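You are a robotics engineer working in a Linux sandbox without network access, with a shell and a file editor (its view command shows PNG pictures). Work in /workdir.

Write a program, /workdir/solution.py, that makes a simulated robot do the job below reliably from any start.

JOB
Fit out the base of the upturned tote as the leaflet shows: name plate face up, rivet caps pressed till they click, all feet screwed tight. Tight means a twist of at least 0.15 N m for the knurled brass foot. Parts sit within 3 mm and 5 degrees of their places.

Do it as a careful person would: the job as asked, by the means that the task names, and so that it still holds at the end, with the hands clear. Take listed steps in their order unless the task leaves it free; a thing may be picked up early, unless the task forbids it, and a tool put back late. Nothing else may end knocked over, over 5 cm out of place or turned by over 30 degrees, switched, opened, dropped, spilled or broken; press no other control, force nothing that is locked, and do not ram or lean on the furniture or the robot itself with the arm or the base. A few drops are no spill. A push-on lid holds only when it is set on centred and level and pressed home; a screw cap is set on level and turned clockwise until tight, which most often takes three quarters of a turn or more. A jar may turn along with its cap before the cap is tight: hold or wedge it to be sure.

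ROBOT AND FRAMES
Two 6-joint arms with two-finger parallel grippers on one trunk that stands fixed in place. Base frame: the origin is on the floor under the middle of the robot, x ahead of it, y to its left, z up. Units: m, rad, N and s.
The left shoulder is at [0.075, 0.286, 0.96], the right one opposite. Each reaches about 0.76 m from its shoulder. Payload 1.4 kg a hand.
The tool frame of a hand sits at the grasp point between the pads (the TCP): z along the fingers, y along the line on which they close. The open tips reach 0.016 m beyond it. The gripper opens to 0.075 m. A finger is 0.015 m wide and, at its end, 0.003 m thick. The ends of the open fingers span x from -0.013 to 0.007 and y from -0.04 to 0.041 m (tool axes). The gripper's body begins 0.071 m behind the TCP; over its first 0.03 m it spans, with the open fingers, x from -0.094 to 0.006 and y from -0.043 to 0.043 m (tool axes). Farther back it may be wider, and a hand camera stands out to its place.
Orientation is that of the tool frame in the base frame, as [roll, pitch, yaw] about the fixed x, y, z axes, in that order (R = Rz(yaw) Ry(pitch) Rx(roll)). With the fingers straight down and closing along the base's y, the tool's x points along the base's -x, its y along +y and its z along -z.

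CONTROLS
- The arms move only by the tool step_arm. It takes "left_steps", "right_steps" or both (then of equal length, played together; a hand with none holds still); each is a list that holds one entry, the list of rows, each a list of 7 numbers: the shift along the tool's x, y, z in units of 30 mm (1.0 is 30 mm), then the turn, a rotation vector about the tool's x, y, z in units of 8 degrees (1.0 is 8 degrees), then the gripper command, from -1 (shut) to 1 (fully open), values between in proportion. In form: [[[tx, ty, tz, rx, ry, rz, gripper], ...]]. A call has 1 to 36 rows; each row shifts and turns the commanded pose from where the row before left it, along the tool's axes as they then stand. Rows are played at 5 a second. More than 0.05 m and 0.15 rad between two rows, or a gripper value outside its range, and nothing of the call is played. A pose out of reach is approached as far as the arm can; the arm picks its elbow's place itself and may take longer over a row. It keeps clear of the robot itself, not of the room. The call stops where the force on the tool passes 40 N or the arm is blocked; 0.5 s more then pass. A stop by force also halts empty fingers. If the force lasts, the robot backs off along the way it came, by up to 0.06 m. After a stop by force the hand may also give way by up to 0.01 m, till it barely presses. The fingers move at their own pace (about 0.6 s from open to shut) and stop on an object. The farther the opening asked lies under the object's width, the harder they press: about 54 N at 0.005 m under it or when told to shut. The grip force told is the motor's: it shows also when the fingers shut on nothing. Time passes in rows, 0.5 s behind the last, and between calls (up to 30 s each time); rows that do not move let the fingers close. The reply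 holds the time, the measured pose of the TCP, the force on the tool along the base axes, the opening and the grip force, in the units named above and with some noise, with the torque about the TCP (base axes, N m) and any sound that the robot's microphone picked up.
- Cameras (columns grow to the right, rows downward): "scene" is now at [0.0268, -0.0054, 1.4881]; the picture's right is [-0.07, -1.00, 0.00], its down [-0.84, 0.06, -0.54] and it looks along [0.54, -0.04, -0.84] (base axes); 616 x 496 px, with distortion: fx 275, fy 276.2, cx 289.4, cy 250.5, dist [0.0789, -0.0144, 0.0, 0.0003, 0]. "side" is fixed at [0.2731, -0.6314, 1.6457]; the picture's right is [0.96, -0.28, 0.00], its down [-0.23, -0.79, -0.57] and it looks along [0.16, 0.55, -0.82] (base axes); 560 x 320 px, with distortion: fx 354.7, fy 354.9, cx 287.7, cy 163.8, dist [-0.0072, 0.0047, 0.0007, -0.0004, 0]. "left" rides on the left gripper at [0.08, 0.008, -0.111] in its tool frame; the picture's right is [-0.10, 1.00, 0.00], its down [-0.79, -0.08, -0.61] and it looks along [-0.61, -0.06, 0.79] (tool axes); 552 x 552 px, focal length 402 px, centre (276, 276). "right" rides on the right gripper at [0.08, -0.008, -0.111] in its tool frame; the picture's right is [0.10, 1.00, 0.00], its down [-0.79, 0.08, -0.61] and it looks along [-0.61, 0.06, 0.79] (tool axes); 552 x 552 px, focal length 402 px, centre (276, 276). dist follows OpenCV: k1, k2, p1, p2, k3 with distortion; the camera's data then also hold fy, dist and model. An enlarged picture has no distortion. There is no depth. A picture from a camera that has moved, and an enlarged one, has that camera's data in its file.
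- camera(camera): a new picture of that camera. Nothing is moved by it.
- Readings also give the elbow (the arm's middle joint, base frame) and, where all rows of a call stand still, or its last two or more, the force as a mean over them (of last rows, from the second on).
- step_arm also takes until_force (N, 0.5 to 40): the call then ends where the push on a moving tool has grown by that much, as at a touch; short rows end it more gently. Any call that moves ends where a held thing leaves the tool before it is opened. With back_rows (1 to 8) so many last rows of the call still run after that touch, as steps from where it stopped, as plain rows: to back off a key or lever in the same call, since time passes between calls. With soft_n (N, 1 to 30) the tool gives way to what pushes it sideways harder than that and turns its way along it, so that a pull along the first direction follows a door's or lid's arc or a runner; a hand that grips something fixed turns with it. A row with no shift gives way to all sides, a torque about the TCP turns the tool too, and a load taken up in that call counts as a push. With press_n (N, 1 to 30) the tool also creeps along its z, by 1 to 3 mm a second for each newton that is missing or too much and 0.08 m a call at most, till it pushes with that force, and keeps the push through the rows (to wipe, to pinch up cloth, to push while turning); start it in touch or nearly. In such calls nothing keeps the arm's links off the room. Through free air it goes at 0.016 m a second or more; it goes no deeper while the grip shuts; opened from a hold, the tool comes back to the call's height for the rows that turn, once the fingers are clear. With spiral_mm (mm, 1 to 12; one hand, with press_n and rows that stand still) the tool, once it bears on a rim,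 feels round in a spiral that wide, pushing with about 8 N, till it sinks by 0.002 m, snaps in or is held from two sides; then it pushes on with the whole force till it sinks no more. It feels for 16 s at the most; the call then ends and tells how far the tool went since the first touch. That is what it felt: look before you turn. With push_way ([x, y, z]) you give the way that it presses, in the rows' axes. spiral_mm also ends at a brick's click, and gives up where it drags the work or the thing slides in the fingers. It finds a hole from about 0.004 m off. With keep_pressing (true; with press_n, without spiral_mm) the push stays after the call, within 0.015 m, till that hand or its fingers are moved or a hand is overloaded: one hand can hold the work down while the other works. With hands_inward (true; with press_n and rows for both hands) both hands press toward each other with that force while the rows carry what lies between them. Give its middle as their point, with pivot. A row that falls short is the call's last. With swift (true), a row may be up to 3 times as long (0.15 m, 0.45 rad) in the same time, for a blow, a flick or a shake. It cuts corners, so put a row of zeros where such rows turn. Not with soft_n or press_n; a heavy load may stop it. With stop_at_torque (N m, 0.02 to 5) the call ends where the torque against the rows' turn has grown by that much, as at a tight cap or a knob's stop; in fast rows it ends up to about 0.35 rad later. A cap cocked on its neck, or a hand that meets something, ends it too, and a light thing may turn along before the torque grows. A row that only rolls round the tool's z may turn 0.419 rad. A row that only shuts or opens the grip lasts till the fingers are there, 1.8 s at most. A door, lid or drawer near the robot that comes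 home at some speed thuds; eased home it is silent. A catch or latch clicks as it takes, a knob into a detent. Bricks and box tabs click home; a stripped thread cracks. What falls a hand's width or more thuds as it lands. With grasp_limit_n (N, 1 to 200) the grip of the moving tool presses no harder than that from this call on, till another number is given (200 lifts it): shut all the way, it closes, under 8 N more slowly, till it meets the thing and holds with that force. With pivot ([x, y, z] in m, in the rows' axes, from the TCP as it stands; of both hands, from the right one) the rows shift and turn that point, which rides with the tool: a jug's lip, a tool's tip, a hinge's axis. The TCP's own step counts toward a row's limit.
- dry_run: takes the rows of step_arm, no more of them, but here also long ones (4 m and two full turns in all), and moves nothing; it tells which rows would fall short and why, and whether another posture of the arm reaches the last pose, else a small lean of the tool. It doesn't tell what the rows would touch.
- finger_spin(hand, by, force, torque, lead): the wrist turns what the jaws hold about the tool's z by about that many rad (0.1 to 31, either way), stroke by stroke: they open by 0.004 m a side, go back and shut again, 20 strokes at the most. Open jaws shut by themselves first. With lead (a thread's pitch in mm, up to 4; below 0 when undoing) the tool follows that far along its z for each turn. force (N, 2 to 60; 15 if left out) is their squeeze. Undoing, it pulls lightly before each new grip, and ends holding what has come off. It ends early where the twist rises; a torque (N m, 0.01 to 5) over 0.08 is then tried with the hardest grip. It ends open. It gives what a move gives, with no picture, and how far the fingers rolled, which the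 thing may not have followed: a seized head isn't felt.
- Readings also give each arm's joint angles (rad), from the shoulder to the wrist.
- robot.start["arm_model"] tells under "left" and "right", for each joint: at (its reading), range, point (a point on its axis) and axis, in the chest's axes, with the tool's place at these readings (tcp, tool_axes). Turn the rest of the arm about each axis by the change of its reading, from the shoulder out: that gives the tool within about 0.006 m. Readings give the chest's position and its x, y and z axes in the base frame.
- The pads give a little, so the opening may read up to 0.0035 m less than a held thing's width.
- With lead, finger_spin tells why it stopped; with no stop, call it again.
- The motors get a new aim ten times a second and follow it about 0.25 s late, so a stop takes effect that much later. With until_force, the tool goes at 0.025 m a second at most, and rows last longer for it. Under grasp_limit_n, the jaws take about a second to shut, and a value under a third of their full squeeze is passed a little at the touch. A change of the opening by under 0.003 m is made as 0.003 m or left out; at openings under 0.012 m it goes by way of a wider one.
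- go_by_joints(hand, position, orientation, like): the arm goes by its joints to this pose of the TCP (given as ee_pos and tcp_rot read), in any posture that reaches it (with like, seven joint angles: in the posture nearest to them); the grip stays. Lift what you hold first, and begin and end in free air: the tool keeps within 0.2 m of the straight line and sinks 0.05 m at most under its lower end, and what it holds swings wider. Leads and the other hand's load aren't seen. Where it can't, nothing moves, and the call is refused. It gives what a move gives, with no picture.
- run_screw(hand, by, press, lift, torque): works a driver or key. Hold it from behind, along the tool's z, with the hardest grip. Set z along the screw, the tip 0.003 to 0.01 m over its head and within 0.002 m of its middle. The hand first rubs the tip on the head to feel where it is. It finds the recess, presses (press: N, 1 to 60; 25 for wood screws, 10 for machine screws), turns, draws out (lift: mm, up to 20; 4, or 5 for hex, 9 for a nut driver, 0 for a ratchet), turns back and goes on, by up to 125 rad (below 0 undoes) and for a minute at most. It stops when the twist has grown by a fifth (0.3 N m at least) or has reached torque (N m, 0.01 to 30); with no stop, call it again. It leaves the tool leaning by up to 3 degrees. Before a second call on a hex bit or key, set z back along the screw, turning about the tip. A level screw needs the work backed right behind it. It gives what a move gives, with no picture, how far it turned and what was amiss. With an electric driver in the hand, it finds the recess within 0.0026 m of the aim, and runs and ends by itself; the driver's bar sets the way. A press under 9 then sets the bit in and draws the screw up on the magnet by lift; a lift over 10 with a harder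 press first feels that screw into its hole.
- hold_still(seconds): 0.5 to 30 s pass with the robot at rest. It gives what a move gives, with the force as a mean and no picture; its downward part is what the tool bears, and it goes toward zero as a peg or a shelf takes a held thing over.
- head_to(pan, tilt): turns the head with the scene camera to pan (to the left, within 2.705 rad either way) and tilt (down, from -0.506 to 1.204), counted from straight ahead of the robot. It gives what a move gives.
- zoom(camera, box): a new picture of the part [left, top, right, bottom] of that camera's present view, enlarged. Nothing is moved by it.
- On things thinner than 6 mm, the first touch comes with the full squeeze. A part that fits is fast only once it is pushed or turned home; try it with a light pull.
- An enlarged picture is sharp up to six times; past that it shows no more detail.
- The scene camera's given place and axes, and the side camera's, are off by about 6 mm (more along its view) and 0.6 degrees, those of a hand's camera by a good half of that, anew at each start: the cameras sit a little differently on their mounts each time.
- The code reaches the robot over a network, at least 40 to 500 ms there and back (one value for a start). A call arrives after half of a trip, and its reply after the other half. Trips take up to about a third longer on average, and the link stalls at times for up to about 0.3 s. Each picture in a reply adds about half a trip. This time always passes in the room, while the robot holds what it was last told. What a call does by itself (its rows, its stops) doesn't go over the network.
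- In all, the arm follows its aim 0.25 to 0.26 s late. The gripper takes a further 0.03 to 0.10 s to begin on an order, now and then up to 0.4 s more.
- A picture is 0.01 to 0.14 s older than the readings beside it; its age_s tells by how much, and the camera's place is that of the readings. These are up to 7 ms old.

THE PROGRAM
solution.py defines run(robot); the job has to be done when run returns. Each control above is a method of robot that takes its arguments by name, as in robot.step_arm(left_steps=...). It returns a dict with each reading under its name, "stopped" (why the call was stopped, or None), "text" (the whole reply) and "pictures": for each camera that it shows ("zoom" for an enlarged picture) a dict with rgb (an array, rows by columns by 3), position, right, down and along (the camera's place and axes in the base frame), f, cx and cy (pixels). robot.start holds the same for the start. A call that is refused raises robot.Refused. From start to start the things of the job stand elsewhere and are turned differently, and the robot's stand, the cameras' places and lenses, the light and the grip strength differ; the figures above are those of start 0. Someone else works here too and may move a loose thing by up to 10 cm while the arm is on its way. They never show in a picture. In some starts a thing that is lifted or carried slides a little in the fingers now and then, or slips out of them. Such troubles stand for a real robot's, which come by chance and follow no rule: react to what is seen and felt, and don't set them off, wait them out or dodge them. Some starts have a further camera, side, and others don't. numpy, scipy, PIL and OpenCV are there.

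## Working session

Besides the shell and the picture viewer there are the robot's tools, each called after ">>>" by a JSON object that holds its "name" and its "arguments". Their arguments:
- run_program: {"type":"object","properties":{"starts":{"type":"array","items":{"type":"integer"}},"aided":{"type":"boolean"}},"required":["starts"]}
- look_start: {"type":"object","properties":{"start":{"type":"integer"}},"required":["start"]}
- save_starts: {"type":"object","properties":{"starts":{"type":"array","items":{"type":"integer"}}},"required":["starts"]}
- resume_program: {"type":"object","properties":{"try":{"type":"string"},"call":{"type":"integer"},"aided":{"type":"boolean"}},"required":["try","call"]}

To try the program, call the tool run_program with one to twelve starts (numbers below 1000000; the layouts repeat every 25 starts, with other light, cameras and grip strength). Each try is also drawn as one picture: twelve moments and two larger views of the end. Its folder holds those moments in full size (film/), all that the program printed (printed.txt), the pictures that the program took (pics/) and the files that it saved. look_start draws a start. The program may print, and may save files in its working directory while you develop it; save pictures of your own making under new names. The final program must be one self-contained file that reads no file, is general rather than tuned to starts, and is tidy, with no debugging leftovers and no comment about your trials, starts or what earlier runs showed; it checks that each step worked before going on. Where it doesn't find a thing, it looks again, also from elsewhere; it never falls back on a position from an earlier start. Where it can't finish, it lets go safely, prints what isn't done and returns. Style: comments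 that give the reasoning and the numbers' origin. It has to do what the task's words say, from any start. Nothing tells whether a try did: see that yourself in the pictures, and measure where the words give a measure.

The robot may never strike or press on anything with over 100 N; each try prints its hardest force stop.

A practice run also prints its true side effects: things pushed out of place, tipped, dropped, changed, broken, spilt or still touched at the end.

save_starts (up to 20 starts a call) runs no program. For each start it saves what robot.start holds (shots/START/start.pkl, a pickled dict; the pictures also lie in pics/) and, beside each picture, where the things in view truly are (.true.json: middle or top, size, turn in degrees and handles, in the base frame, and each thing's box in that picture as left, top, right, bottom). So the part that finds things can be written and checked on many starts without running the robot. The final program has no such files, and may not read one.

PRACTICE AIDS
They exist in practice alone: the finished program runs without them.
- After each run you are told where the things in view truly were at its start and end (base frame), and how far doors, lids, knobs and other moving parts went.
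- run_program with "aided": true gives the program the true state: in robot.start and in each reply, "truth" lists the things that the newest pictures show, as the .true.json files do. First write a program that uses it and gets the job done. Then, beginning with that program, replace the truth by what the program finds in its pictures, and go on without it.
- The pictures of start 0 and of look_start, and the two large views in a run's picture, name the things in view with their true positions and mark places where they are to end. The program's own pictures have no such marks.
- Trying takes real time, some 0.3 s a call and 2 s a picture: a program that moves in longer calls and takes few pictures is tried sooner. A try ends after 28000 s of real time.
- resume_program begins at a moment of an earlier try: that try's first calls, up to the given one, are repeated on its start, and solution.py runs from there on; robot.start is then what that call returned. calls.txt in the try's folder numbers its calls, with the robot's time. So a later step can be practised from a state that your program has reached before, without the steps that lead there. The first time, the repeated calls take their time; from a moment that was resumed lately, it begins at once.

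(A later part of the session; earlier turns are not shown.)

```bash
cd /workdir && cat src/k_job.py
```

```text
# ---------------------------------------------------------------------------------------------------------------
# The job
# ---------------------------------------------------------------------------------------------------------------
ALL_FITTED = [(kind, seat) for kind, seats in STEPS.items() for seat in seats]
TOTE_SHIFT = 0.037                      # with its scatter, this keeps the tote within the 5 cm that it may be out of place
HARD = 2.2                              # the cost of a grip at the very end of both reach and room


class Job(Work):
    def __init__(self, robot):
        super().__init__(robot)
        self.home = None                # where the tote stood at first
        self.swung = False              # whether it has been moved by the robot since the scene camera last saw it
        self.roomy = False              # whether all that is left to do is known to be within reach
        self.troubles = Trouble, robot.Refused, ValueError, cv2.error   # the last two: a fit to a picture that shows too little

    def reach(self, p):
        return min(norm((p - arm.base)[:2]) for arm in self.arms.values())

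    def hardest_first(self, seats):
        return sorted(seats, key=lambda seat: -self.reach((self.bench.tote.T @ seat)[:3, 3]))

    def plan(self, part, seat=None):
        seat = self.hardest_first(STEPS[part.kind])[-1] if seat is None else seat
        return Plan({arm: self.obstacles(arm, part) for arm in self.arms.values()}, self.bench, part, seat)

    def close_to_tote(self):
        return [part for part in self.bench.loose if part.kind.round and any(
            (np.abs(apply(inv(T), part.middle)[:2]) < TOTE_HALF + 0.16).all() for T in (self.bench.tote.T, self.home))]

    def take_costs(self, part, totes):
        """The cost of the best grip on a part, for each of some lists of boxes that the tote may fill."""
        best, width = np.full(len(totes), np.inf), opening(part.kind)
        boxes = {arm: self.obstacles(arm, part, tote=False) for arm in self.arms.values()}
        for (own, grip), arm in itertools.product(sorted(grips(part.kind, part.T), key=lambda entry: entry[0]), boxes):
            cost = own + strain(arm, grip(part.T), width, boxes[arm]) if own < best.max() else np.inf
            if cost < best.max():
                q = arm.solve(grip(part.T))
                tight, roomy = (arm_hull(arm, q, width, caution=caution) for caution in (0.09, 0.2))
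                best = np.array([old if old <= cost or gap(tight, tote) < 0 else min(old, cost + 0.4 * (gap(roomy, tote) < 0))
                                 for old, tote in zip(best, totes)])
        return best

    def runner_cost(self, T):
        """What it would cost, beyond the usual, to take a runner straight to each open seat with the tote at T. Passing
        it to the other arm is a poor way out, since the mat seldom has room for it."""
        bench, now = self.bench, self.bench.tote.T
        seats = [seat for seat in STEPS[RUNNER] if not any(np.allclose(seat, at) for _, at in bench.fitted)]
        bench.tote.T = T
        plans = [self.plan(part, seat) for part in [part for part in bench.loose if part.kind is RUNNER][:1] for seat in seats]
        costs = [plan.taking(plan.part.T, plan.seating)[0] for plan in plans]
        bench.tote.T = now
        self.note("runner", T[:2, 3], round(np.degrees(heading(T))), np.round(costs, 2).tolist())
        return float(np.clip(3 * (max(costs, default=0.0) - 1.5), 0, 8))

    def place_for_tote(self, around, shift=TOTE_SHIFT, to_stay=True):
        """Where, near the pose around, the tote should stand for its studs and the parts round it to be within reach; and
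        the cost of the hardest grip then. A part can be taken in its turn, or be set aside before or after the move."""
        bench = self.bench
        places = [bench.tote.T] + [shifted(around, shift * rot_z(way)[:, 0]) @ frame(rot_z(turn))
                                   for way in rad([90, 135, 180, 225, 270]) for turn in rad([0, -15, 15])]
        fixed = bench.fixtures() + [box_round(part.kind, part.T) for part in bench.loose if not part.kind.round]
        rim = np.array([(x, y, BOARD_Z - TOTE_Z) for x in np.linspace(-1, 1, 15) * PLINTH_HALF[0]
                        for y in np.linspace(-1, 1, 9) * PLINTH_HALF[1]])
        places = places[:1] + [T for T in places[1:] if bench.inside_board(T[:3, 3]) > 0.07
                               and gap(np.c_[apply(T, rim), np.full(len(rim), 0.012)], fixed) > 0]
        # Strokes get short from 0.55 m on, and there are none beyond 0.61 m.
        costs = np.array([sum((max(0.0, self.reach(p) - 0.55) / 0.025) ** 2 for p in apply(T, STUDS))
                          + (T is not places[0]) * (3 + 3 * abs(heading(inv(places[0]) @ T))) for T in places])
        astray = inv(around) @ places[0]
        costs[0] += 100 * (norm(astray[:2, 3]) > shift + 0.008 or abs(heading(astray)) > rad(24))
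        totes = [bench.tote_boxes(T, fitted) for fitted in (bench.fitted, ALL_FITTED) for T in places]
        efforts = [np.zeros(len(places))]
        for part in self.close_to_tote():
            early, late = self.take_costs(part, totes).reshape(2, -1)
            efforts.append(np.minimum(np.minimum(late, np.minimum(early, early[0]) + 0.4), 10))
        _, (best,) = cheapest([(cost, (i,)) for i, cost in enumerate(costs + 2 * np.sum(efforts, 0))],
                              lambda i: self.runner_cost(places[i]) if to_stay else 0.0)
        self.note("places", (costs + 2 * np.sum(efforts, 0)).round(1).tolist(), np.array(efforts)[:, best].round(2).tolist())
        return places[best], np.max(efforts, 0)[best]

    def set_aside(self, goal):
        """Moves the parts to free spots that would be hard, or harder, to take once the tote stands at goal with all
        fitted, unless they are harder still now. Returns the cost of the hardest grip that is left."""
        bench, hardest = self.bench, 0.0
        for part in self.close_to_tote():
            for _ in range(3):
                now, later = self.take_costs(part, [bench.tote_boxes(bench.tote.T, bench.fitted), bench.tote_boxes(goal, ALL_FITTED)])
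                plan, due = self.plan(part), later > min(now + 0.4, HARD / 2) and now < min(later + 0.2, 1.5 * HARD)
                way = plan.taking(part.T, plan.resting)[1] if due else None
                self.note("aside", part.kind.name, part.T[:3, 3], round(now, 2), round(later, 2), bool(way))
                if way is None:
                    break
                self.pick(way[0], part, way[1])
                if self.held:
                    self.lay_off()
                    later = 0.0
                    break
            hardest = max(hardest, later)
        return hardest

    def lay_off(self):
        for _ in range(4):
            _, S = self.plan(self.held).resting(self.working, self.H)
            self.put_down(self.working, self.taken_from if S is None else S)
            if not self.held:
                return
        raise Trouble(f"the {self.held.kind.name} does not come to stand")

    def walk_tote(self, goal):
        """Brings each end of the tote to its place in turn. The other end stays or is dragged behind."""
        bench = self.bench
        ends = [vec(way * PLINTH_HALF[0], 0, 0) for way in (1, -1)]
        for _ in range(4):
            T = bench.tote.T
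            misses = apply(goal, ends) - apply(T, ends)
            self.note("walk", misses)
            studs = [at for kind, at in bench.landmarks() if kind is STUD and norm(misses[int(at[0, 3] < 0)]) > 0.008]
            if not studs:
                return
            # The leading end, and there the leading stud: lifting by that one balances the pull, which would tip the tote.
            at = max(studs, key=lambda at: (T[:3, :3] @ (at[:3, 3] * (1, 3, 0)) + 3 * misses[int(at[0, 3] < 0)]) @ misses[int(at[0, 3] < 0)])
            lifted, resting = ends[::1 if at[0, 3] > 0 else -1]
            along = (apply(goal, lifted) - apply(T, resting)) * lifted[0]
            after = flat(*apply(goal, lifted), np.arctan2(along[1], along[0])) @ frame(p=-lifted)
            at = shifted(at, RUNNER.height * UP * any(kind is RUNNER for kind, _ in bench.fitted))
            self.swung = True
            self.swing(at, (after @ at)[:3, 3])
            self.check_tote()

    def move_tote(self, goal):
        """Returns the cost of the hardest grip that is left."""
        self.note("room", (goal - self.bench.tote.T)[:2, 3], round(np.degrees(heading(inv(self.bench.tote.T) @ goal))))
        self.bench.reserved = self.bench.tote_boxes(goal, [])
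        hardest = self.set_aside(goal)
        if norm(unnudge(inv(goal) @ self.bench.tote.T) * (1, 1, 0, 0, 0, 0.1)) < 0.01:
            return hardest
        self.walk_tote(goal)
        return self.set_aside(self.bench.tote.T)

    def make_room(self):
        """Brings the tote into easy reach. If it would still hem a part in, it first goes farther till that is got out.
        A closer look may show a part to be harder to take than it seemed; then all is planned once more."""
        self.home = self.bench.tote.T if self.home is None else self.home
        for _ in range(2):
            goal, hardest = self.place_for_tote(self.home)
            if hardest > HARD:
                farther, then = self.place_for_tote(goal, 0.06, to_stay=False)
                if then < hardest - 0.5:
                    self.move_tote(farther)
                    goal, _ = self.place_for_tote(self.home)
            if self.move_tote(goal) < HARD:
                break
        self.roomy = True

    def choose(self, kind, seat):
        """The arm, the loose part and the grip that serve a seat best."""
        plans = [self.plan(part, seat) for part in self.bench.loose if part.kind is kind]
        ways = [(*plan.taking(plan.part.T, plan.seating), plan.part) for plan in plans]
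        if all(way[0] > Plan.DETOUR + 1 for way in ways):
            ways += [(*plan.taking(plan.part.T, plan.going_on), plan.part) for plan in plans]
        _, way, part = min(ways, key=lambda way: way[0], default=(np.inf, None, None))
        if way is None:                 # they may have been misjudged, so they are forgotten and looked for again
            self.bench.loose = [part for part in self.bench.loose if part.kind is not kind]
            raise Trouble(f"no {kind.name} is within reach")
        self.note("choose", kind.name, part.T[:3, 3], way[0].hand, round(_, 2), round(np.degrees(lean_in_hand(inv(way[1](part.T)) @ part.T))))
        return way[0], part, way[1]

    def bring(self, kind, seat):
        """Gets a part onto the pins of a seat."""
        for _ in range(12):
            if not self.held:
                self.pick(*self.choose(kind, seat))
                continue
            arm = self.working
            _, (to_seat, S) = self.plan(self.held, seat).going_on(arm, self.H)
            self.note("going on", round(_, 2), to_seat, round(np.degrees(lean_in_hand(self.H))))
            if S is None:
                raise Trouble(f"the {kind.name} cannot be brought on as it is held")
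            if not to_seat:
                self.put_down(arm, S)
                continue
            self.set_on(arm, S)
            self.release(arm)
            self.bench.fitted.append((kind, seat))
            self.bench.unfinished = True
            return self.rise(arm)
        raise Trouble(f"no {kind.name} gets to its seat")

    def finish(self, kind, seat):
        """Checks that a part is on the pins of its seat, and presses or screws it home."""
        bench = self.bench
        for presses in range(4):
            at = self.see_seated(self.working, kind, seat)
            if at is None:
                raise Trouble(f"the {kind.name} is not on its pins")
            # A cap stands 2 mm proud before it snaps. One that has borne the full force twice may have done so unheard.
            if kind is not CAP or self.snapped or presses >= 2 and at[2, 3] < seat[2, 3] + 0.001:
                break
            self.press(shifted(seat, 0.0015 * UP))
        else:
            raise Trouble("the cap does not snap")
        if kind is FOOT:
            self.screw(bench.fitted[-1][1])
            bench.fitted[-1] = kind, frame(p=(*seat[:2, 3], RUNNER.height))
        bench.unfinished = False

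    def get_clear(self):
        """Leaves the working hand empty and over the work."""
        arm = self.working
        self.ease_off(arm)
        if not self.held or not self.gripping(arm, self.held.kind):
            self.held = None
            self.jaws(arm, min(JAW_OPEN, arm.width + 2 * CLEAR * (arm.squeeze > 5)))
        q = raised(arm, arm.q, arm.tool[2, 3] + HOVER)      # this also works at the very end of the arm's reach
        if gap(arm_hull(arm, arm.q, arm.width), self.obstacles(arm)) < 0.015 and q is not None:
            self.follow(arm, [arm.q + (q - arm.q) * share for share in np.linspace(0, 1, 4)])
        if self.held:
            self.lay_off()

    def check_tote(self):
        """If someone has moved the tote, that is where it belongs from now on."""
        before = self.bench.tote.T
        self.find_tote()
        if self.home is not None and not self.swung and norm((self.bench.tote.T - before)[:2, 3]) > 0.025:
            self.home = self.bench.tote.T @ inv(flat(*before[:2, 3], TOTE_Z, heading(before))) @ self.home
            self.roomy = False
        self.swung = False

    def check_seat(self, kind, seat):
        """Looks whether a part sits on the pins of a seat, as it may after a slip."""
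        bench = self.bench
        if not bench.unfinished:
            bench.fitted.append((kind, seat))
            bench.unfinished = True
        arm, _ = self.go_to_view(self.merits(kind, bench.tote.T @ seat)[0])
        if arm is None or self.see_seated(arm, kind, seat) is None:
            bench.fitted.pop()
            bench.unfinished = False

    def fit(self, kind, seat):
        """Fits one part. After a trouble the hand is cleared and everything is looked at anew. Returns whether it is done."""
        bench, self.snapped = self.bench, False
        for attempt in range(12):
            try:
                if attempt:
                    self.get_clear()
                    self.check_tote()
                    if bench.unfinished or kind in bench.missing():
                        self.check_seat(kind, seat)
                if bench.missing():
                    self.roomy = False
                    self.search()
                if not bench.unfinished:
                    if not self.roomy:
                        self.make_room()
                    self.bring(kind, seat)
                self.finish(kind, seat)
                print(f"Fitted a {kind.name}.")
                return True
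            except self.troubles as trouble:
                print(f"Fitting a {kind.name}: {trouble}.")
                if self.aim:
                    self.aim[0].setbacks.append(self.aim[1])
                self.aim = None
        return False

    def do(self):
        """The leaflet's steps in their order. Each part rests on those before it, so the first failure ends the job."""
        try:
            self.find_bench()
            for arm in self.arms.values():
                self.calibrate(arm)
            for kind, seats in STEPS.items():
                for seat in self.hardest_first(seats):
                    if not self.fit(kind, seat):
                        raise Trouble(f"a {kind.name} could not be fitted")
        except self.troubles as trouble:
            print(f"Giving up: {trouble}.")
        for step in [self.get_clear] + [functools.partial(self.park, arm) for arm in self.arms.values()]:
            try:
                step()
            except self.troubles as trouble:
                print(f"Clearing the hands: {trouble}.")
        done = [kind for kind, _ in self.bench.fitted[:len(self.bench.fitted) - self.bench.unfinished]]
        undone = [f"{len(seats) - done.count(kind)} x {kind.name}" for kind, seats in STEPS.items() if done.count(kind) < len(seats)]
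        print("Not fitted: " + ", ".join(undone) + "." if undone else "All parts are fitted.")


def run(robot):
    Job(robot).do()
```

```bash
cd /workdir && cat src/h_bench.py
```

```text
# ---------------------------------------------------------------------------------------------------------------
# What stands where, and which grips and stances there are
# ---------------------------------------------------------------------------------------------------------------
def box_round(kind, T, margin=0.002):
    """The upright box round a part."""
    level = flat(0, 0, 0, heading(T))
    corners = apply(inv(level) @ T, kind.corners)
    low, high = corners.min(0), corners.max(0)
    return box(level @ frame(p=(low + high) / 2), (high - low)[:2] / 2 + margin, low[2] - 0.01, high[2] + margin / 2)


def balls_round(kind, T):
    """Balls that cover a part."""
    reach = kind.half[0] - kind.half[1]
    centres = [(x, 0, kind.height / 2) for x in np.linspace(-reach, reach, 1 + int(reach / 0.008))]
    return np.c_[apply(T, centres), np.full(len(centres), kind.half[1] + 0.001)]


# The leaflet's steps in their order, with the seats on the tote. A foot's seat is where it sits before it is turned.
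STEPS = {PLATE: [frame()], CAP: [frame(p=post + PLATE.height * UP) for post in POSTS],
         RUNNER: [frame(p=(0, stud[1], 0)) for stud in STUDS[:2]], FOOT: [frame(p=stud + 0.0085 * UP) for stud in STUDS]}


class Bench:
    def __init__(self):
        self.board = None               # level frame, x along the board's length
        self.tote = None                # a Thing
        self.reserved = []              # boxes round the place that the tote is to be moved to
        self.loose = []                 # Things
        self.fitted = []                # (kind, pose on the tote)
        self.unfinished = False         # whether the last of these has yet to be pressed or screwed home

    def inside_board(self, p):
        """How far a point lies inside the board's edge."""
        return float((BOARD_HALF - np.abs(apply(inv(self.board), p)[:2])).min())

    def pins(self):
        return [(STUD, frame(p=p)) for p in STUDS] + [(POST, frame(p=p)) for p in POSTS]

    def landmarks(self):
        """The round things whose places on the tote are known: its bare pins, and finished caps and feet."""
        bare = [pin for pin in self.pins() if all(norm((pin[1] - at)[:2, 3]) > 0.01 for kind, at in self.fitted if kind.round)]
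        return bare + [(kind, at) for kind, at in self.fitted[:len(self.fitted) - self.unfinished] if kind.round]

    def tote_boxes(self, T, fitted):
        return ([box(T, PLINTH_HALF + 0.002, 0.7, PLINTH_Z), box(T, HANDLES_HALF, 0.7, HANDLES_Z),
                 box(T, TOTE_HALF + (0.002, 0.004), 0.7, T[2, 3])]
                + [box_round(kind, T @ at, 0.001) for kind, at in self.pins() + fitted])

    def fixtures(self):
        return [box(self.board @ frame(p=(x, y, 0)), half, 0.7, top) for x, y, half, top in FIXTURES]

    def small_boxes(self, without=None):
        return self.fixtures() + [box_round(part.kind, part.T) for part in self.loose if part is not without]

    def boxes(self, without=None, tote=True):
        """What is in a hand's way. One part may be left out: a loose one, or a fitted one by its pose."""
        if self.tote is None:           # till the bench has been seen, nothing on it is taken to be higher than the tote
            return FENCE + [box(flat(0.5, 0, 0, 0), (1, 1), 0.5, TOTE_Z + 0.02)]
        return (FENCE + [box(flat(0.5, 0, 0, 0), (1, 1), 0.5, TABLE_Z), box(self.board, BOARD_HALF, 0.5, BOARD_Z)]
                + self.tote_boxes(self.tote.T, [entry for entry in self.fitted if entry[1] is not without]) * tote
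                + self.small_boxes(without))

    def missing(self):
        """The kinds of which not all parts have been found."""
        found = [part.kind for part in self.loose] + [kind for kind, _ in self.fitted]
        return [kind for kind, seats in STEPS.items() if found.count(kind) < len(seats)]

    def taken(self, p):
        """Whether a point lies in a part that is already known, or in a pin."""
        known = [(part.kind, part.T) for part in self.loose]
        known += [(kind, self.tote.T @ at) for kind, at in self.pins() + self.fitted]
        return any(gap(np.r_[p, 0][None], [box_round(kind, T, 0.002)]) < 0.002 for kind, T in known)

    def floors(self, p):
        """The heights of what a part seen near the point p may lie on, the likeliest first."""
        if p[2] < 0.85:
            return [BOARD_Z] * (self.inside_board(p) > -0.008) + [TABLE_Z] * (self.inside_board(p) < 0.002)
        slabs = [(TOTE_Z + kind.height, (kind.half - np.abs(apply(inv(self.tote.T @ at), p)[:2])).min())
                 for kind, at in self.fitted if not kind.round]
        return [top for top, inside in slabs if inside > -0.004] + [TOTE_Z] * all(inside < 0.002 for _, inside in slabs)

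    def postures(self, kind, T):
        """How a part seen near T may lie, as (orientation, height of what it lies on, doubt of tilt, doubt of spin)."""
        inside, floors = self.inside_board(T[:3, 3]), self.floors(T[:3, 3])
        if not kind.round:
            R, on_slats = rot_z(heading(T)), gap(balls_round(kind, T), self.fixtures()) < -0.004
            levels = [REST_Z] if on_slats else floors + [TOTE_Z + pin.height for pin in (POST, STUD) if TOTE_Z in floors]
            # Or one end is propped up by about 12 mm: on a slat, a pin, the plinth or the board's edge.
            return ([(R, level, 0.01, 0.03) for level in levels]
                    + [(R @ rot([0, way * 0.006 / kind.half[0], 0]), floor, 0.06, 0.03) for floor in floors for way in (1, -1)])
        postures = [(rot([turn, 0, 0]), floor, 0.006, 0.0) for floor in floors for turn in (0, np.pi)]
        postures += [(rot_z(yaw) @ rot([0, tilt, 0]), floors[0], 0.04, 0.2)     # on its side, or on its shoulder
                     for yaw in YAWS[::3] for tilt in rad([90, 116 if kind is FOOT else 127])]
        if -0.02 < inside < 0.006:      # with one side on the board and the other on the table, a foot leans by 33 degrees
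            p = apply(inv(self.board), T[:3, 3])
            axis = np.argmin(BOARD_HALF - np.abs(p[:2]))
            postures.append((rot(np.cross(UP, self.board[:3, axis]) * np.sign(p[axis]) * rad(33)), TABLE_Z, 0.08, 0.08))
        return postures

    def recognise(self, kind, view, near, known=False):
        """(evidence, Thing) for the posture that best suits a picture of a part whose middle is expected at near. Some
        postures have the same outline; among those, the nearest to the expected one wins. If that is known from a better
        view, it takes clear evidence to overrule it."""
        eye, expected = view.T[:3, 3], near[:3, 2]

        def onto(T, floor):
            # Mostly along the line of sight; but in a flat view a millimetre of height would make many of distance.
            ray, up = unit(apply(T, (0, 0, kind.height / 2)) - eye), floor - lowest(kind, T)
            share = 1 / (1 + (0.5 / ray[2]) ** 2)
            return shifted(T, up * (share * ray / ray[2] + (1 - share) * UP))

        results = []
        for reach in (0.014, 0.006):    # the second round starts from the best of the first
            for R, floor, tilt, spin in self.postures(kind, near):
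                part = Thing(kind, onto(frame(R, near[:3, 3] - R[:, 2] * kind.height / 2), floor), reach / 2, 0.003, tilt, spin)
                T, _, share = fit_outline(kind, view, part.T, part.covariance, reach)
                level, afloat = tilt < 0.02, lowest(kind, T) - floor
                if kind.round:
                    score = evidence(kind, view, T) + 0.25 * max(0.0, T[:3, 2] @ expected) ** 2 - (afloat / 0.015) ** 2
                    # The end of a slat has the outline of a cap that lies on its shoulder, but not its colour.
                    core = apply(T, (0, 0, kind.height / 2)) + ring(kind.half[0] / 2, 0) @ view.T[:3, :3].T
                    score -= ((T[2, 2] - R[2, 2]) / 0.35) ** 2 + 0.6 * (tinge(kind, view, core) < 0.3)
                else:
                    score = 2.2 * share - (0.9 + (afloat / 0.015) ** 2 if level else 1.0 + (afloat / 0.006) ** 2)
                R = T[:3, :3] if not level else R if kind.round else rot_z(heading(T))
                part = Thing(kind, onto(frame(R, T[:3, 3]), floor), 0.001, 0.0005 + abs(afloat) / 2, tilt / 2, spin / 4)
                results.append((score, part))
            best = max(results, key=lambda result: result[0] + 0.4 * known * max(0.0, result[1].T[:3, 2] @ expected) ** 8)
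            near = best[1].T @ frame(p=(0, 0, kind.height / 2))
        return best


HOVER = 0.028                           # every grip and every placing is come down to from this much higher
CLEAR = 0.005                           # between each open finger and the part
LEANS = rad(np.arange(-35, 46, 5))      # beyond these the finger rail or the camera would touch what the part lies on
YAWS = rad(np.arange(-180, 180, 10))


def opening(kind):
    return 2 * (kind.half[1] + CLEAR)


def lean_cost(lean):
    """Leaning costs a little, and more once the camera's view gets too flat to show distance well."""
    return 0.3 * abs(lean) + 4 * max(0.0, lean - rad(25)) ** 2 + 4 * max(0.0, -lean - rad(20)) ** 2


def lean_in_hand(H):
    """The lean that the hand must have for a part that lies at H in it to be upright."""
    return float(np.arctan2(-H[0, 2], -H[2, 2]))


def lowest(kind, T):
    return float(apply(T, kind.corners)[:, 2].min())


def round_grip(kind, T, R, higher=0.0):
    """Where a hand turned as R grips a round part at T: with the part's straight side as far inside the pads as can be,
    while the fingertips stay 1.5 mm off the floor and would not keep the part from being stood on its underside. Beside
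    the edge of the board or of a slab it may have to grip higher."""
    middle = apply(T, (0, 0, kind.band / 2))
    x, deep = np.meshgrid(np.arange(-0.005, 0.0061, 0.00025), np.arange(0.0005, 0.0051, 0.00025))
    limits = [(-R[2], middle[2] - lowest(kind, T) - 0.0015 - abs(R[2, 1]) * (opening(kind) / 2 + 0.003))]
    if -0.4 < T[2, 2] < 0.9:
        limits.append((-R.T @ T[:3, 2], kind.band / 2 + 0.0015))
    beyond = np.max([(side - x) * down[0] + deep * down[2] - room for down, room in limits for side in (-0.006, 0.007)], 0)
    best = np.argmax(np.minimum(0.007 - x, x + 0.006) * deep - np.maximum(beyond, 0))
    return frame(R, middle - R @ vec(x.flat[best], 0, TIP_Z - deep.flat[best]) + higher * UP)


def squared(kind, H):
    """How a part at H comes to lie when the pads close on it: midway between them and, if round, square to them."""
    middle = frame(p=(0.0 if kind.round else inv(H)[0, 3], 0, kind.band / 2))
    M = H @ middle
    turn = rot(np.cross(H[:3, 2], unit(H[:3, 2] * (1, 0, 1)))) if kind.round else np.eye(3)
    return frame(turn @ M[:3, :3], M[:3, 3] * (1, 0, 1)) @ inv(middle)


def slab_grip(kind, R, offset, under):
    """The tool in the frame of a plate or runner: its higher fingertip reaches that far under the underside."""
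    corner = vec(np.interp(-R[2, 0], (-0.25, 0.25), (-0.006, 0.007)), 0, TIP_Z)
    dip = min((R @ vec(x, 0, TIP_Z))[2] for x in (-0.006, 0.007))
    p = vec(offset, 0, 0) - R @ corner
    return frame(R, (p[0], p[1], -under - dip - kind.half[1] * abs(R[2, 1])))


def strain(arm, P, width, boxes):
    """The cost of working at the tool pose P, come down to from above: infinite if out of reach or room, else it grows
    with a nearly straight elbow, a joint near its end, earlier setbacks there, and things close by. The fingertips may
    brush what is below."""
    q = arm.solve(P, margin=0.06)
    if q is None or gap(arm_hull(arm, q, width, caution=0.06) + (0, 0, 0.0015, 0), boxes) < 0:
        return np.inf
    over = arm.solve(shifted(P, HOVER * UP), q)
    # Going by the motors' readings, the controls keep the hand's axis 77 mm from the robot's deck, and the camera 45 mm.
    body = [(-0.044, 0, z) for z in (-0.03, -0.09, -0.15)] + [(0.083, 0, -0.113)]
    body = np.c_[apply(arm.chain(q)[0], body), [0.085] * 3 + [0.055]]
    if over is None or gap(body, FENCE[:1]) < 0:
        return np.inf
    to_end = np.minimum(q - arm.limits[0], arm.limits[1] - q)[[3, 4, 5]].min()
    setbacks = sum(norm(unnudge(inv(P) @ other) / np.repeat((0.08, 0.5), 3)) < 1 for other in arm.setbacks)
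    return (1.5 * max(0.0, 0.95 - min(q[2], over[2])) + 2 * max(0.0, 0.25 - to_end) + 0.7 * setbacks
            + 0.4 * (gap(arm_hull(arm, q, width, caution=0.15), boxes) < 0))


def cheapest(options, cost):
    """(total cost, option) of the best of the options (own cost, option), or (inf, None)."""
    best = (np.inf, None)
    for own, option in sorted(options, key=lambda entry: entry[0]):
        if own >= best[0]:
            break
        total = own + cost(*option)
        if total < best[0]:
            best = (total, option)
    return best


def on_floor(kind, P, floor):
    """The tool pose P, raised if need be for the open fingertips to stay 1 mm over the floor; and by how much."""
    reach = opening(kind) / 2 + 0.003
    short = max(0.0, floor + 0.001 - apply(P, [(x, y, TIP_Z) for x in (-0.006, 0.007) for y in (-reach, reach)])[:, 2].min())
    return shifted(P, short * UP), short


def seat_stance(arm, kind, H, seat, tote, boxes):
    """(cost, pose on the tote) for setting a part that lies at H in the hand onto its seat, turned as is easiest."""
    if abs(lean_in_hand(H)) > rad(48):
        return np.inf, None
    turns = YAWS if kind.round else (0.0, np.pi)
    rolls = (0.0,) if kind.round else rad([0, -5, 5])       # the holes are wide enough for a slab to go on a little askew

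    def cost(S):
        P, short = on_floor(kind, tote @ S @ inv(H), tote[2, 3])
        return np.inf if short > 0.0065 else 60 * short + strain(arm, P, opening(kind), boxes)

    # Parts fit either way round, but the name reads as in the leaflet if the plate is not turned about.
    total, option = cheapest([(3 * abs(roll) + (kind is PLATE and turn > 0), (seat @ frame(rot_z(turn) @ rot([roll, 0, 0])),))
                              for turn in turns for roll in rolls], cost)
    return total + lean_cost(lean_in_hand(H)), option and option[0]


def grips(kind, T):
    """(cost, grip) of the ways to take a part that lies at T. A grip gives the tool's pose for the part's pose."""
    if kind.round:
        for yaw, lean, tilt in itertools.product(YAWS, LEANS, rad([0, -10, 10])):      # tilting gains 4 cm of room
            R = attitude(yaw, lean, tilt)
            askew = abs(R[:, 1] @ T[:3, 2])         # the pads want the part's axis square to their closing line
            if askew < (0.3 if abs(T[2, 2]) > 0.7 else 0.15):
                for higher, cost in ((0.0, 0.0), (0.002, 0.8)):
                    yield cost + lean_cost(lean) + 4 * askew + 4 * abs(tilt), functools.partial(round_grip, kind, R=R, higher=higher)
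        return
    floor = max([TABLE_Z] + [z for z in (BOARD_Z, TOTE_Z) if z < lowest(kind, T) + 0.003])
    # A runner is best taken somewhat toward the camera's end, which brings that end and its hole into the picture.
    offsets = ({0.035: 0.0, 0.065: 0.4, 0.0: 0.6, -0.035: 0.9, -0.065: 1.2, 0.088: 1.4, -0.088: 1.8} if kind is RUNNER
               else {0.0: 0.0, 0.028: 1.5, -0.028: 1.5})
    for back, (offset, cost) in itertools.product((0, np.pi), offsets.items()):
        x = -offset * np.cos(back)
        under = min(0.0025, apply(T, (x, 0, 0))[2] - floor - 0.0005)
        for lean, tilt in itertools.product(LEANS, rad([0, -5, 5, -10, 10] if under > 0.002 else [0])):
            G = slab_grip(kind, attitude(back, lean, tilt), x, under)
            yield cost + lean_cost(lean) + 4 * abs(tilt), lambda T, G=G: T @ G


def stroke(arm, foot, boxes):
    """(cost, lean, first yaw, last yaw) of the best clockwise stroke on a foot; the longer and more upright the better."""
    azimuth = np.arctan2(*(foot[:3, 3] - arm.base)[1::-1])
    yaws = azimuth + YAWS[::-1]
    best = (np.inf, None, None, None)
    for lean in sorted(LEANS[4:-1], key=abs):
        if lean_cost(lean) + 1 > best[0]:
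            break
        G = inv(foot) @ round_grip(FOOT, foot, attitude(0, lean))
        costs = np.array([strain(arm, foot @ frame(rot_z(yaw)) @ G, opening(FOOT), boxes) for yaw in yaws])
        for first, steps in itertools.product(range(len(yaws)), range(3, 16)):
            if first + steps < len(yaws):
                cost = lean_cost(lean) + np.sqrt(15 / steps) + costs[first:first + steps + 1].max()
                best = min(best, (cost, lean, yaws[first], yaws[first + steps]), key=lambda entry: entry[0])
    return best


class Plan:
    """The best way to get a part to a seat: straight there, or first to a free spot on the mat. That serves to pass it to
    the other arm, to take it anew at a better lean, and to turn it over, since the hand can lean through 80 degrees
    between taking and setting down: from upside down onto its side, and from its side onto its underside."""
    DETOUR = 1.5                        # the cost of setting a part down and taking it again

    def __init__(self, boxes, bench, part, seat):
        self.boxes, self.bench, self.part, self.kind, self.seat = boxes, bench, part, part.kind, seat
        self.known = {}

    def recall(self, work, arm, H):
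        key = work.__name__, arm, round(lean_in_hand(H) / rad(2.5)) if self.kind.round else H.round(3).tobytes()
            self.known[key] = work(arm, H)
        return self.known[key][0]

    def seating(self, arm, H):
        return seat_stance(arm, self.kind, H, self.seat, self.bench.tote.T, self.boxes[arm])

    def taking(self, T, onward):
        """(cost, (arm, grip)) of the best way to take the part at T and go on with it."""
        def cost(arm, grip):
            P = grip(T)
            own = strain(arm, P, opening(self.kind), self.boxes[arm])
            return own + self.recall(onward, arm, squared(self.kind, inv(P) @ T)) if np.isfinite(own) else own

        near = [arm for arm in self.boxes if norm((T[:3, 3] - arm.base)[:2]) < 0.67 + self.kind.half[0]]
        return cheapest([(own, (arm, grip)) for own, grip in grips(self.kind, T) for arm in near], cost)

    def spots(self, arm):
        """(cost from there on, pose) of some roomy places on the mat, in easy reach of an arm and of the one nearest to
        the seat. Reach is easiest at 0.36 m."""
        if arm in self.known:
            return self.known[arm]
        bench, kind = self.bench, self.kind
        things = bench.tote_boxes(bench.tote.T, []) + bench.reserved + bench.small_boxes(self.part)
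        nearest = min(self.boxes, key=lambda other: norm(other.base - (bench.tote.T @ self.seat)[:3, 3]))
        places = []
        for x, y, yaw in itertools.product(np.arange(-0.33, 0.34, 0.03), np.arange(-0.12, 0.13, 0.03),
                                           [0.0] if kind.round else rad(np.arange(-75, 91, 15))):
            T = bench.board @ flat(x, y, 0, yaw)
            balls = balls_round(kind, T)
            borne = balls[len(balls) // 5:len(balls) - len(balls) // 5, :3]     # a slab's ends may overhang the board
            room = min(gap(balls, things), 0.03 + min(bench.inside_board(p) for p in borne) - kind.half[1])
            if room > 0.035 or not kind.round and room > 0.012:
                awkward = sum(abs(norm((T[:3, 3] - either.base)[:2]) - 0.36) for either in (arm, nearest))
                places.append((3 * awkward + 10 * max(0.0, 0.08 - room), T))
        chosen = self.known[arm] = []
        for own, T in sorted(places, key=lambda place: place[0]):
            if len(chosen) < 7 and all(norm(unnudge(inv(T) @ other) * (1, 1, 1, 0, 0, 0.1)) > 0.05 for _, other in chosen):
                chosen.append((own / 3 + self.taking(T, self.seating)[0], T))
        return chosen

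    def resting(self, arm, H):
        """(cost, the part's pose) for setting it down."""
        kind, options = self.kind, []

        def cost(S, again):
            P, short = on_floor(kind, S @ inv(H), BOARD_Z)
            if short > 0.006:
                return np.inf
            total = 100 * short + strain(arm, P, opening(kind), self.boxes[arm])
            if again is not None and np.isfinite(total):
                total += min(2.0, strain(arm, round_grip(kind, S, again), opening(kind), self.boxes[arm]))
            return total

        for onward, spot in self.spots(arm):
            if not kind.round:
                options += [(onward, (spot @ flat(0, 0, 0, turn), None)) for turn in (0, np.pi)]
                continue
            for lean in LEANS:
                tilt = wrap(lean - lean_in_hand(H))
                # It tips into a steady posture. From about 110 degrees on, its heavy top takes it all the way over.
                quarters = int(abs(tilt) > rad(45)) + int(abs(tilt) > rad(107))
                own = onward + 0.2 * lean_cost(lean) + 2 * abs(abs(tilt) - quarters * np.pi / 2) + 1.5 * self.DETOUR * quarters
                own += 10 * max(0.0, abs(tilt) - rad(100)) * (quarters == 1)
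                for yaw in YAWS[::2]:
                    S = frame(attitude(yaw, lean) @ H[:3, :3], spot[:3, 3])
                    again = attitude(yaw, LEANS[-1 if tilt > 0 else 0]) if quarters else None
                    options.append((own, (shifted(S, (BOARD_Z - lowest(kind, S)) * UP), again)))
        total, option = cheapest(options, cost)
        return self.DETOUR + total, option and option[0]

    def going_on(self, arm, H):
        """(cost, (whether to the seat, pose on the tote or on the mat)) for a part that lies at H in the hand."""
        cost, S = self.seating(arm, H)
        detour = self.resting(arm, H) if cost > self.DETOUR + 1 else (np.inf, None)
        return (cost, (True, S)) if cost <= detour[0] else (detour[0], (False, detour[1]))
```

```bash
cd /workdir && cat src/j_work.py
```

```text
# ---------------------------------------------------------------------------------------------------------------
# The handwork
# ---------------------------------------------------------------------------------------------------------------
HOLD_N = 40
TWIST_N = 38                            # the pads slip on a foot's rim at about 0.011 m times this, which spares the thread
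TIGHT_NM = 0.22                         # half as much again as is asked, on top of the joints' friction


def pin_tips(kind):
    return (POST if kind in (PLATE, CAP) else STUD).height


def bell(x, sigma):
    return np.exp(-0.5 * (x / sigma) ** 2) / (sigma * np.sqrt(2 * np.pi))


class Sighting:
    """How the camera may misjudge a held part's holes against their pins, as weighted samples. It sees them about 1 mm too
    near, give or take 1.2 mm and at times much more, and 0.5 mm off across its line of sight. Places are in the tote's
    axes: sideways from the pins, and over the leather."""

    def __init__(self, kind, rest, S, sight):
        draw, n, holes = np.random.default_rng(0), 5000, np.array(kind.holes or [np.zeros(3)])
        self.errors = (0.0012 * draw.standard_t(3, (n, 1, 1)) - 0.001) * sight + 0.0005 * draw.normal(size=(n, 1, 3))
        self.errors = self.errors + 0.006 * np.abs(holes[:, :1]) * draw.normal(size=(n, len(holes), 2)) @ S[:3, 1:3].T
        self.weights = np.full(n, 1 / n)
        self.tips, self.rest = pin_tips(kind), min(rest, pin_tips(kind) - 0.003)

    def finds(self, places):
        """For each sample and hole, the chance that the pin's tip finds it: it does from 1.4 mm off."""
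        return 0.95 / (1 + (np.linalg.norm(places[..., :2] - self.errors[..., :2], axis=-1) / 0.0014) ** 4)

    def best(self):
        """The places that are likeliest to be over the pins, and the height at which the part seems to meet their tips."""
        places = self.errors[np.random.default_rng(0).choice(len(self.weights), 150, p=self.weights), :, :2]
        return (places[np.argmax(self.finds(places[:, None]).prod(2) @ self.weights)],
                self.tips + self.weights @ self.errors[..., 2].mean(1))

    def learn(self, landed, ended, tipped):
        """Takes in where the holes met the pins' tips and where they ended up. Returns the chance that all are on: then
        they have slid to the pins and sunk. Otherwise they have stayed where they landed, one at least at the tips' height.
        A round part may also have tipped in the pads, by that level change of its axis: away from where the pin met it."""
        found, true = self.finds(landed), ended - self.errors
        self.weights = self.weights * (1 + 0.9 * np.tanh((landed - self.errors)[:, 0, :2] @ tipped / 0.0002))
        top, span = (true[..., 2] + true[..., :2] @ tipped).max(1), self.tips - self.rest
        sunk = np.interp(top, (self.rest - 0.0012, self.rest, self.tips - 0.001), (0, 2 / span, 0))
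        on = found.prod(1) * sunk * bell(np.linalg.norm(true[..., :2], axis=-1).mean(1), 0.0005) * bell(0, 0.0005)
        slid = np.linalg.norm((ended - landed)[:, :2], axis=1).mean()
        off = ((1 - found.prod(1)) * np.where(true[..., 2] < self.tips - 0.003, found, 1).prod(1)
               * bell(top - self.tips, 0.0005) * np.mean([bell(slid, s) * bell(0, s) for s in (0.0006, 0.0015)]))
        odd = 0.01 / 0.006 ** 3         # one dab in a hundred ends anywhere within some millimetres
        chance = self.weights @ on / (self.weights @ (on + off + odd))
        self.weights = self.weights * (on + off + odd) / (self.weights @ (on + off + odd))
        return chance


class Work(Survey):
    def spot(self, arm, part, known=False):
        """Looks at a loose part from the hand that hovers over it. If it is not there, it is forgotten."""
        kind = part.kind
        score, seen = self.identify(arm, kind, part.T @ frame(p=kind.height / 2 * UP), known)
        self.note("spot", kind.name, round(score, 2), seen.middle - part.middle, round(np.degrees(seen.tilt)))
        if score < 0.5:
            self.bench.loose.remove(part)
            raise Trouble(f"the {kind.name} is not where it was")
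        part.T, part.covariance = seen.T, seen.covariance

    def pick(self, arm, part, grip):
        """Takes a part, unless it turns out to lie so that the grip has to be chosen anew."""
        kind, axis = part.kind, part.T[:3, 2]
        self.jaws(arm, opening(kind))
        self.reach_for(arm, shifted(grip(part.T), HOVER * UP))
        self.spot(arm, part, known=True)
        if norm(part.T[:3, 2] - axis) > 0.15 or np.isinf(strain(arm, grip(part.T), opening(kind) - 0.003, self.obstacles(arm, part))):
            return
        self.grasp(arm, part, grip, (HOVER / 2, 0.0))

    def grasp(self, arm, part, grip, heights):
        """Comes down on a part, with a look from each of the heights, and lifts it."""
        kind = part.kind
        for height in heights:
            self.settle(arm, shifted(grip(part.T), height * UP), 0.002, 0.002)
            part.loosen(0.0003, 0.0003)
            part.refine(self.look_at(arm, kind, part.T, 0.008), 0.003)
        self.settle(arm, grip(part.T), 0.001, 0.001)
        self.jaws(arm, 0.0, grasp_limit_n=HOLD_N)
        self.bench.loose.remove(part)
        self.H = squared(kind, inv(arm.tool) @ part.T)
        part.loosen(0.0004, 0.0003, 0.015, 0.0 if kind.round else 0.015)
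        self.held, self.taken_from, part.T = part, part.T, self.H
        self.rise(arm)
        arm.stray = np.zeros(3)
        self.see_held(arm)

    def release(self, arm):
        self.ease_off(arm)
        part, self.held = self.held, None
        part.T = arm.tool @ self.H
        self.jaws(arm, opening(part.kind))
        return part

    def put_down(self, arm, S):
        """Sets the held part down at S, and looks how it has come to lie. On its side it would roll away, so there it is
        kept between the fingers, looked at with the hand upright, and taken again from as far toward its top as can be."""
        kind = self.held.kind
        self.reach_for(arm, shifted(S @ inv(self.H), HOVER * UP))
        P, _ = on_floor(kind, shifted(S @ inv(self.H), -0.0005 * UP), min(BOARD_Z, lowest(kind, S)))
        self.settle(arm, shifted(P, 0.003 * UP), 0.002)
        self.bear(arm, [(P, 0), (P, 1)], self.H[:3, 3])
        part = self.release(arm)
        self.bench.loose.append(part)
        if abs(S[2, 2]) < 0.65:
            self.call("hold_still", seconds=1.0)
            self.swing_round(arm, part, lambda P: abs(P[2, 0]))
            self.spot(arm, part)
            grip = abs(part.T[2, 2]) < 0.65 and self.swing_round(arm, part, lambda P: abs(lean_in_hand(inv(P) @ part.T)))
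            if grip:
                return self.grasp(arm, part, grip, (0.002,))
        self.rise(arm)
        self.spot(arm, part)

    def swing_round(self, arm, part, cost):
        """Swings the open hand round a part that lies on its side between the fingers, to the grip whose tool pose costs
        least. Returns that grip, or None if there is no room."""
        kind, now, boxes = part.kind, arm.tool, self.obstacles(arm, part)
        facing = np.arctan2(-now[0, 1], now[1, 1])
        yaw = facing + wrap(np.arctan2(part.T[1, 2], part.T[0, 2]) - facing, np.pi)
        poses = [round_grip(kind, part.T, attitude(yaw, lean)) for lean in LEANS]
        _, best = cheapest([(3 * cost(P), (P,)) for P in poses], lambda P: strain(arm, P, opening(kind), boxes))
        if best is None:
            return None
        self.go(arm, [now] + [shifted(round_grip(kind, part.T, P[:3, :3]), 0.002 * UP) for P in line(now, best[0], turn=0.08)])
        return functools.partial(round_grip, kind, R=best[0][:3, :3])

    def holes(self, arm, S):
        """Where the held part's holes are on the tote: sideways from their places at S, and over the leather."""
        holes = self.held.kind.holes or [np.zeros(3)]
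        return apply(inv(self.bench.tote.T) @ arm.tool @ self.H, holes) - apply(S, holes) * (1, 1, 0)

    def pose_for(self, S, aims, height):
        """The tool's pose that puts the held part's holes at aims from their places at S, at that height."""
        turn = 0.0 if len(aims) == 1 else (aims[0] - aims[1]) @ S[:2, 1] / (2 * self.held.kind.holes[0][0])
        return self.bench.tote.T @ frame(rot_z(turn) @ S[:3, :3], (*(S[:2, 3] + aims.mean(0)), height)) @ inv(self.H)

    def set_on(self, arm, S):
        """Lets the held part down on its pins toward S, its pose on the tote. The camera's error is as large as the holes'
        play, so the part is dabbed down, each time at the likeliest place left. The arm is so soft that a miss costs only
        two newtons, and the height at which it stops tells of the camera's error."""
        kind = self.held.kind
        self.reach_for(arm, shifted(self.bench.tote.T @ S @ inv(self.H), HOVER * UP))
        view = self.see_tote(arm)
        self.see_held(arm, view)
        # A cap stands 2 mm proud till it is pressed, and fingertips that reach under a part meet the leather before it does.
        rest = S[2, 3] + max(0.002 * (kind is CAP), on_floor(kind, S @ inv(self.H), -0.001)[1])
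        sighting = Sighting(kind, rest, S, self.bench.tote.T[:3, :3].T @ unit(apply(arm.tool, self.H[:3, 3]) - view.T[:3, 3]))
        for _ in range(14):
            aims, level = sighting.best()
            for _ in range(2):
                self.settle(arm, self.pose_for(S, aims, level + 0.005), 0.0007, 0.002, apply(self.H, kind.holes or [np.zeros(3)]))
                self.see_held(arm, self.see_tote(arm))
                over = self.holes(arm, S)
                if np.linalg.norm(over[:, :2] - aims, axis=1).max() < 0.0012:
                    break
            self.note("aim", aims, "over", over)
            self.rise(arm, level - 0.001 - over[:, 2].mean(), 0.002)
            landed, axis = self.holes(arm, S), self.H[:3, 2]
            self.rise(arm, -0.007, 0.002)
            self.see_held(arm, self.see_tote(arm))
            tipped = (inv(self.bench.tote.T) @ arm.tool)[:2, :3] @ (self.H[:3, 2] - axis) * kind.round
            chance = sighting.learn(landed, self.holes(arm, S), tipped)
            self.note("dab", landed, self.holes(arm, S), round(chance, 2), tipped / 10)
            if chance > 0.92:
                return self.sink(arm, S)
            self.rise(arm, 0.013)
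        raise Trouble(f"the {kind.name} does not go on")

    def sink(self, arm, S):
        """Bears lightly on the part, which is on its pins, till it sinks no more."""
        for _ in range(4):
            holes = self.holes(arm, S)
            P = self.pose_for(S, holes[:, :2], max(holes[:, 2].mean() - 0.002, S[2, 3]))
            self.bear(arm, [(P, 4)] * 2, self.H[:3, 3])
            self.note("sink", self.holes(arm, S))
            if holes[:, 2].mean() - self.holes(arm, S)[:, 2].mean() < 0.0005:
                return

    def see_seated(self, arm, kind, at):
        """The pose on the tote of a part that should be on its pins near the pose at, or None if it is not. The pins
        fix its place, so that the slanting view tells its height, to 2 mm. Only a slab can lie on their tips."""
        view = self.see_tote(arm)
        part = Thing(kind, self.bench.tote.T @ at, 0.0005, 0.003, 0.03, 0.0 if kind.round else 0.005)
        found = part.refine(view, 0.004) and present(kind, view, part.T)
        if kind.round and not found:
            view = self.look_at(arm, kind, part.T, 0.008)
            found = part.refine(view, 0.004) and present(kind, view, part.T)
        seen = inv(self.bench.tote.T) @ part.T
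        self.note("seated", kind.name, found, seen[:3, 3], round(np.degrees(np.arccos(min(1, seen[2, 2]))), 1))
        on_pins = apply(seen, kind.holes or [np.zeros(3)])[:, 2].max() < pin_tips(kind) * (1.0 if kind.round else 0.55)
        return seen if found and on_pins and norm((seen - at)[:2, 3]) < 0.0025 else None

    def stance(self, pose, width, lean=0.0, way=(0, 0, 0)):
        """The arm and attitude that serve best for the tool's pose(attitude), leaning about as much as is asked, and for
        going some way on from there."""
        def cost(arm, R):
            return strain(arm, pose(R), width, boxes[arm]) + min(3.0, strain(arm, shifted(pose(R), way), width, FENCE))

        boxes = {arm: self.obstacles(arm) for arm in self.arms.values()}
        _, best = cheapest([(lean_cost(other - lean) + 0.3 * (arm is not self.working), (arm, attitude(yaw, other)))
                            for yaw in YAWS for other in LEANS for arm in boxes], cost)
        if best is None:
            raise Trouble("a place on the tote is out of reach")
        return best

    def press(self, at):
        """Bears with the shut fingertips on the cap at a pose on the tote, harder and harder till it is heard to snap.
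        It takes up to 25 N, and the robot stops by itself at 40 N."""
        def pose(R):
            return shifted(slab_grip(CAP, R, 0.0, -CAP.height), (self.bench.tote.T @ at)[:3, 3])

        arm, R = self.stance(lambda R: shifted(pose(R), 0.001 * UP), 0.0)
        self.jaws(arm, opening(CAP))
        self.reach_for(arm, shifted(pose(R), HOVER * UP))
        self.see_tote(arm)
        self.jaws(arm, 0.0)
        P = pose(R)
        self.settle(arm, shifted(P, 0.004 * UP))
        point = apply(inv(P) @ self.bench.tote.T @ at, CAP.height * UP)
        self.bear(arm, [(shifted(P, 0.002 * UP), 0), (P, 0), (P, 3)], point)
        for force in (12, 19, 26, 33):
            stopped = self.bear(arm, [(P, force - 3), (P, force), (P, force)], point)
            self.note("press", force, arm.force[2], (inv(P) @ arm.tool)[:3, 3], self.snapped, stopped)
            if stopped or self.snapped:
                break
        self.rise(arm)
        self.jaws(arm, opening(CAP))

    def swing(self, at, goal):
        """Lifts one end of the tote just off the board by the stud at a pose on it, and carries that stud to the point
        goal. The tote is too heavy to slide or to lift whole; an end takes about 15 N. The force is built up from what
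        is missing to a point that runs a little ahead, at about the arm's own stiffness, so that nothing jumps."""
        def pose(R):
            return round_grip(STUD, self.bench.tote.T @ at, R)

        way = goal - (self.bench.tote.T @ at)[:3, 3]
        arm, R = self.stance(pose, opening(STUD), rad(20), way)     # leaning leaves the wrist room to give
        self.jaws(arm, opening(STUD))
        self.reach_for(arm, shifted(pose(R), HOVER * UP))
        self.see_tote(arm)
        self.settle(arm, pose(R))
        self.jaws(arm, 0.0, grasp_limit_n=50)
        if not self.gripping(arm, STUD):
            raise Trouble("the stud is not in the hand")
        start, stood, point, pull = arm.tool, self.bench.tote.T, FINGERTIPS[0], 8 * UP
        for _ in range(35):
            gone = apply(arm.tool, point) - apply(start, point)
            left = (way - gone) * (1, 1, 0)
            self.bench.tote.T = shifted(stood, gone * (0.6, 0.6, 0))        # roughly, till it is looked at again
            self.note("swing", gone, pull / 1000, arm.force / 1000)
            if norm(left) < 0.003 or norm(pull[:2]) > 13 or pull[2] > 23 or arm.solve(shifted(start, gone), arm.q) is None:
                break
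            step = left * min(1.0, 0.004 / norm(left)) * (gone[2] > 0.002 or pull[2] > 15)
            lag = step if norm(pull[:2]) == 0 else ahead - gone * (1, 1, 0)
            ahead = gone * (1, 1, 0) + step
            pull = pull + 250 * lag + 300 * (0.005 - gone[2]) * UP
            if self.bear(arm, [(shifted(start, ahead + 0.003 * UP), 0)], point, pull):
                break
        for share in (0.6, 0.3, 0.0):
            self.bear(arm, [(shifted(start, gone * (1, 1, 0)), 0)], point, share * pull[2] * UP)
        self.ease_off(arm)
        self.jaws(arm, opening(STUD))
        self.rise(arm)

    def screw(self, at):
        """Turns the foot that sits at a pose on the tote clockwise, stroke by stroke, till it is down and tight."""
        bench = self.bench
        level = frame(p=(bench.tote.T @ at)[:3, 3])
        boxes = {arm: self.obstacles(arm, at) for arm in self.arms.values()}
        cost, lean, first, last, arm = min(((*stroke(arm, level, boxes[arm]), arm) for arm in boxes), key=lambda way: way[0])
        if np.isinf(cost):
            raise Trouble("the foot is out of reach")
        self.note("stroke", arm.hand, round(cost, 2), *np.degrees([lean, first, last]).round())
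        yaws = np.linspace(first, last, round((first - last) / rad(10)) + 1)

        def poses(at):
            return [round_grip(FOOT, frame(p=(bench.tote.T @ at)[:3, 3]), attitude(yaw, lean)) for yaw in yaws]

        self.jaws(arm, opening(FOOT))
        self.reach_for(arm, shifted(poses(at)[0], HOVER * UP))
        seat, turned, stops = at, 0.0, 0
        while turned < 8 * 2 * np.pi and stops < 7:
            at = self.see_seated(arm, FOOT, frame(p=(*seat[:2, 3], at[2, 3])))
            if at is None:
                raise Trouble("the foot is not on its stud")
            # The thread takes four turns and 4 mm. The oftener the foot has stood fast, the less its height is doubted.
            if stops >= 2 and (turned > 3.5 * 2 * np.pi or at[2, 3] < RUNNER.height + 0.0005 * (stops + 1)):
                return self.rise(arm)
            path = poses(at)
            self.settle(arm, path[0], 0.001, 0.0012)
            self.jaws(arm, 0.0, grasp_limit_n=TWIST_N)
            point, before = apply(inv(path[0]) @ bench.tote.T, at[:3, 3]), arm.tool
            force = 4 if turned < 2 * np.pi else 2      # to start the thread; later it would only make slipping pads sink
            self.bear(arm, [(path[0], force)], point)
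            stopped = self.bear(arm, [(P, force) for P in path[1:]], point, stop_at_torque=TIGHT_NM)
            turn = -rotvec(arm.tool[:3, :3] @ before[:3, :3].T)[2]
            self.note("turn", round(turned / 2 / np.pi, 2), round(np.degrees(turn)), stopped, arm.torque, arm.force / 1000, arm.width, arm.squeeze)
            turned += max(turn, 0.3)
            stops = stops + 1 if stopped and (stops == 0 or turn < 0.6) else 0
            self.ease_off(arm)
            self.jaws(arm, opening(FOOT))
            self.go(arm, [arm.tool] + path[:max(1, round(turn / rad(10)))][::-1])
        raise Trouble("the foot does not come tight")

    def note(self, *words):
        pass
```

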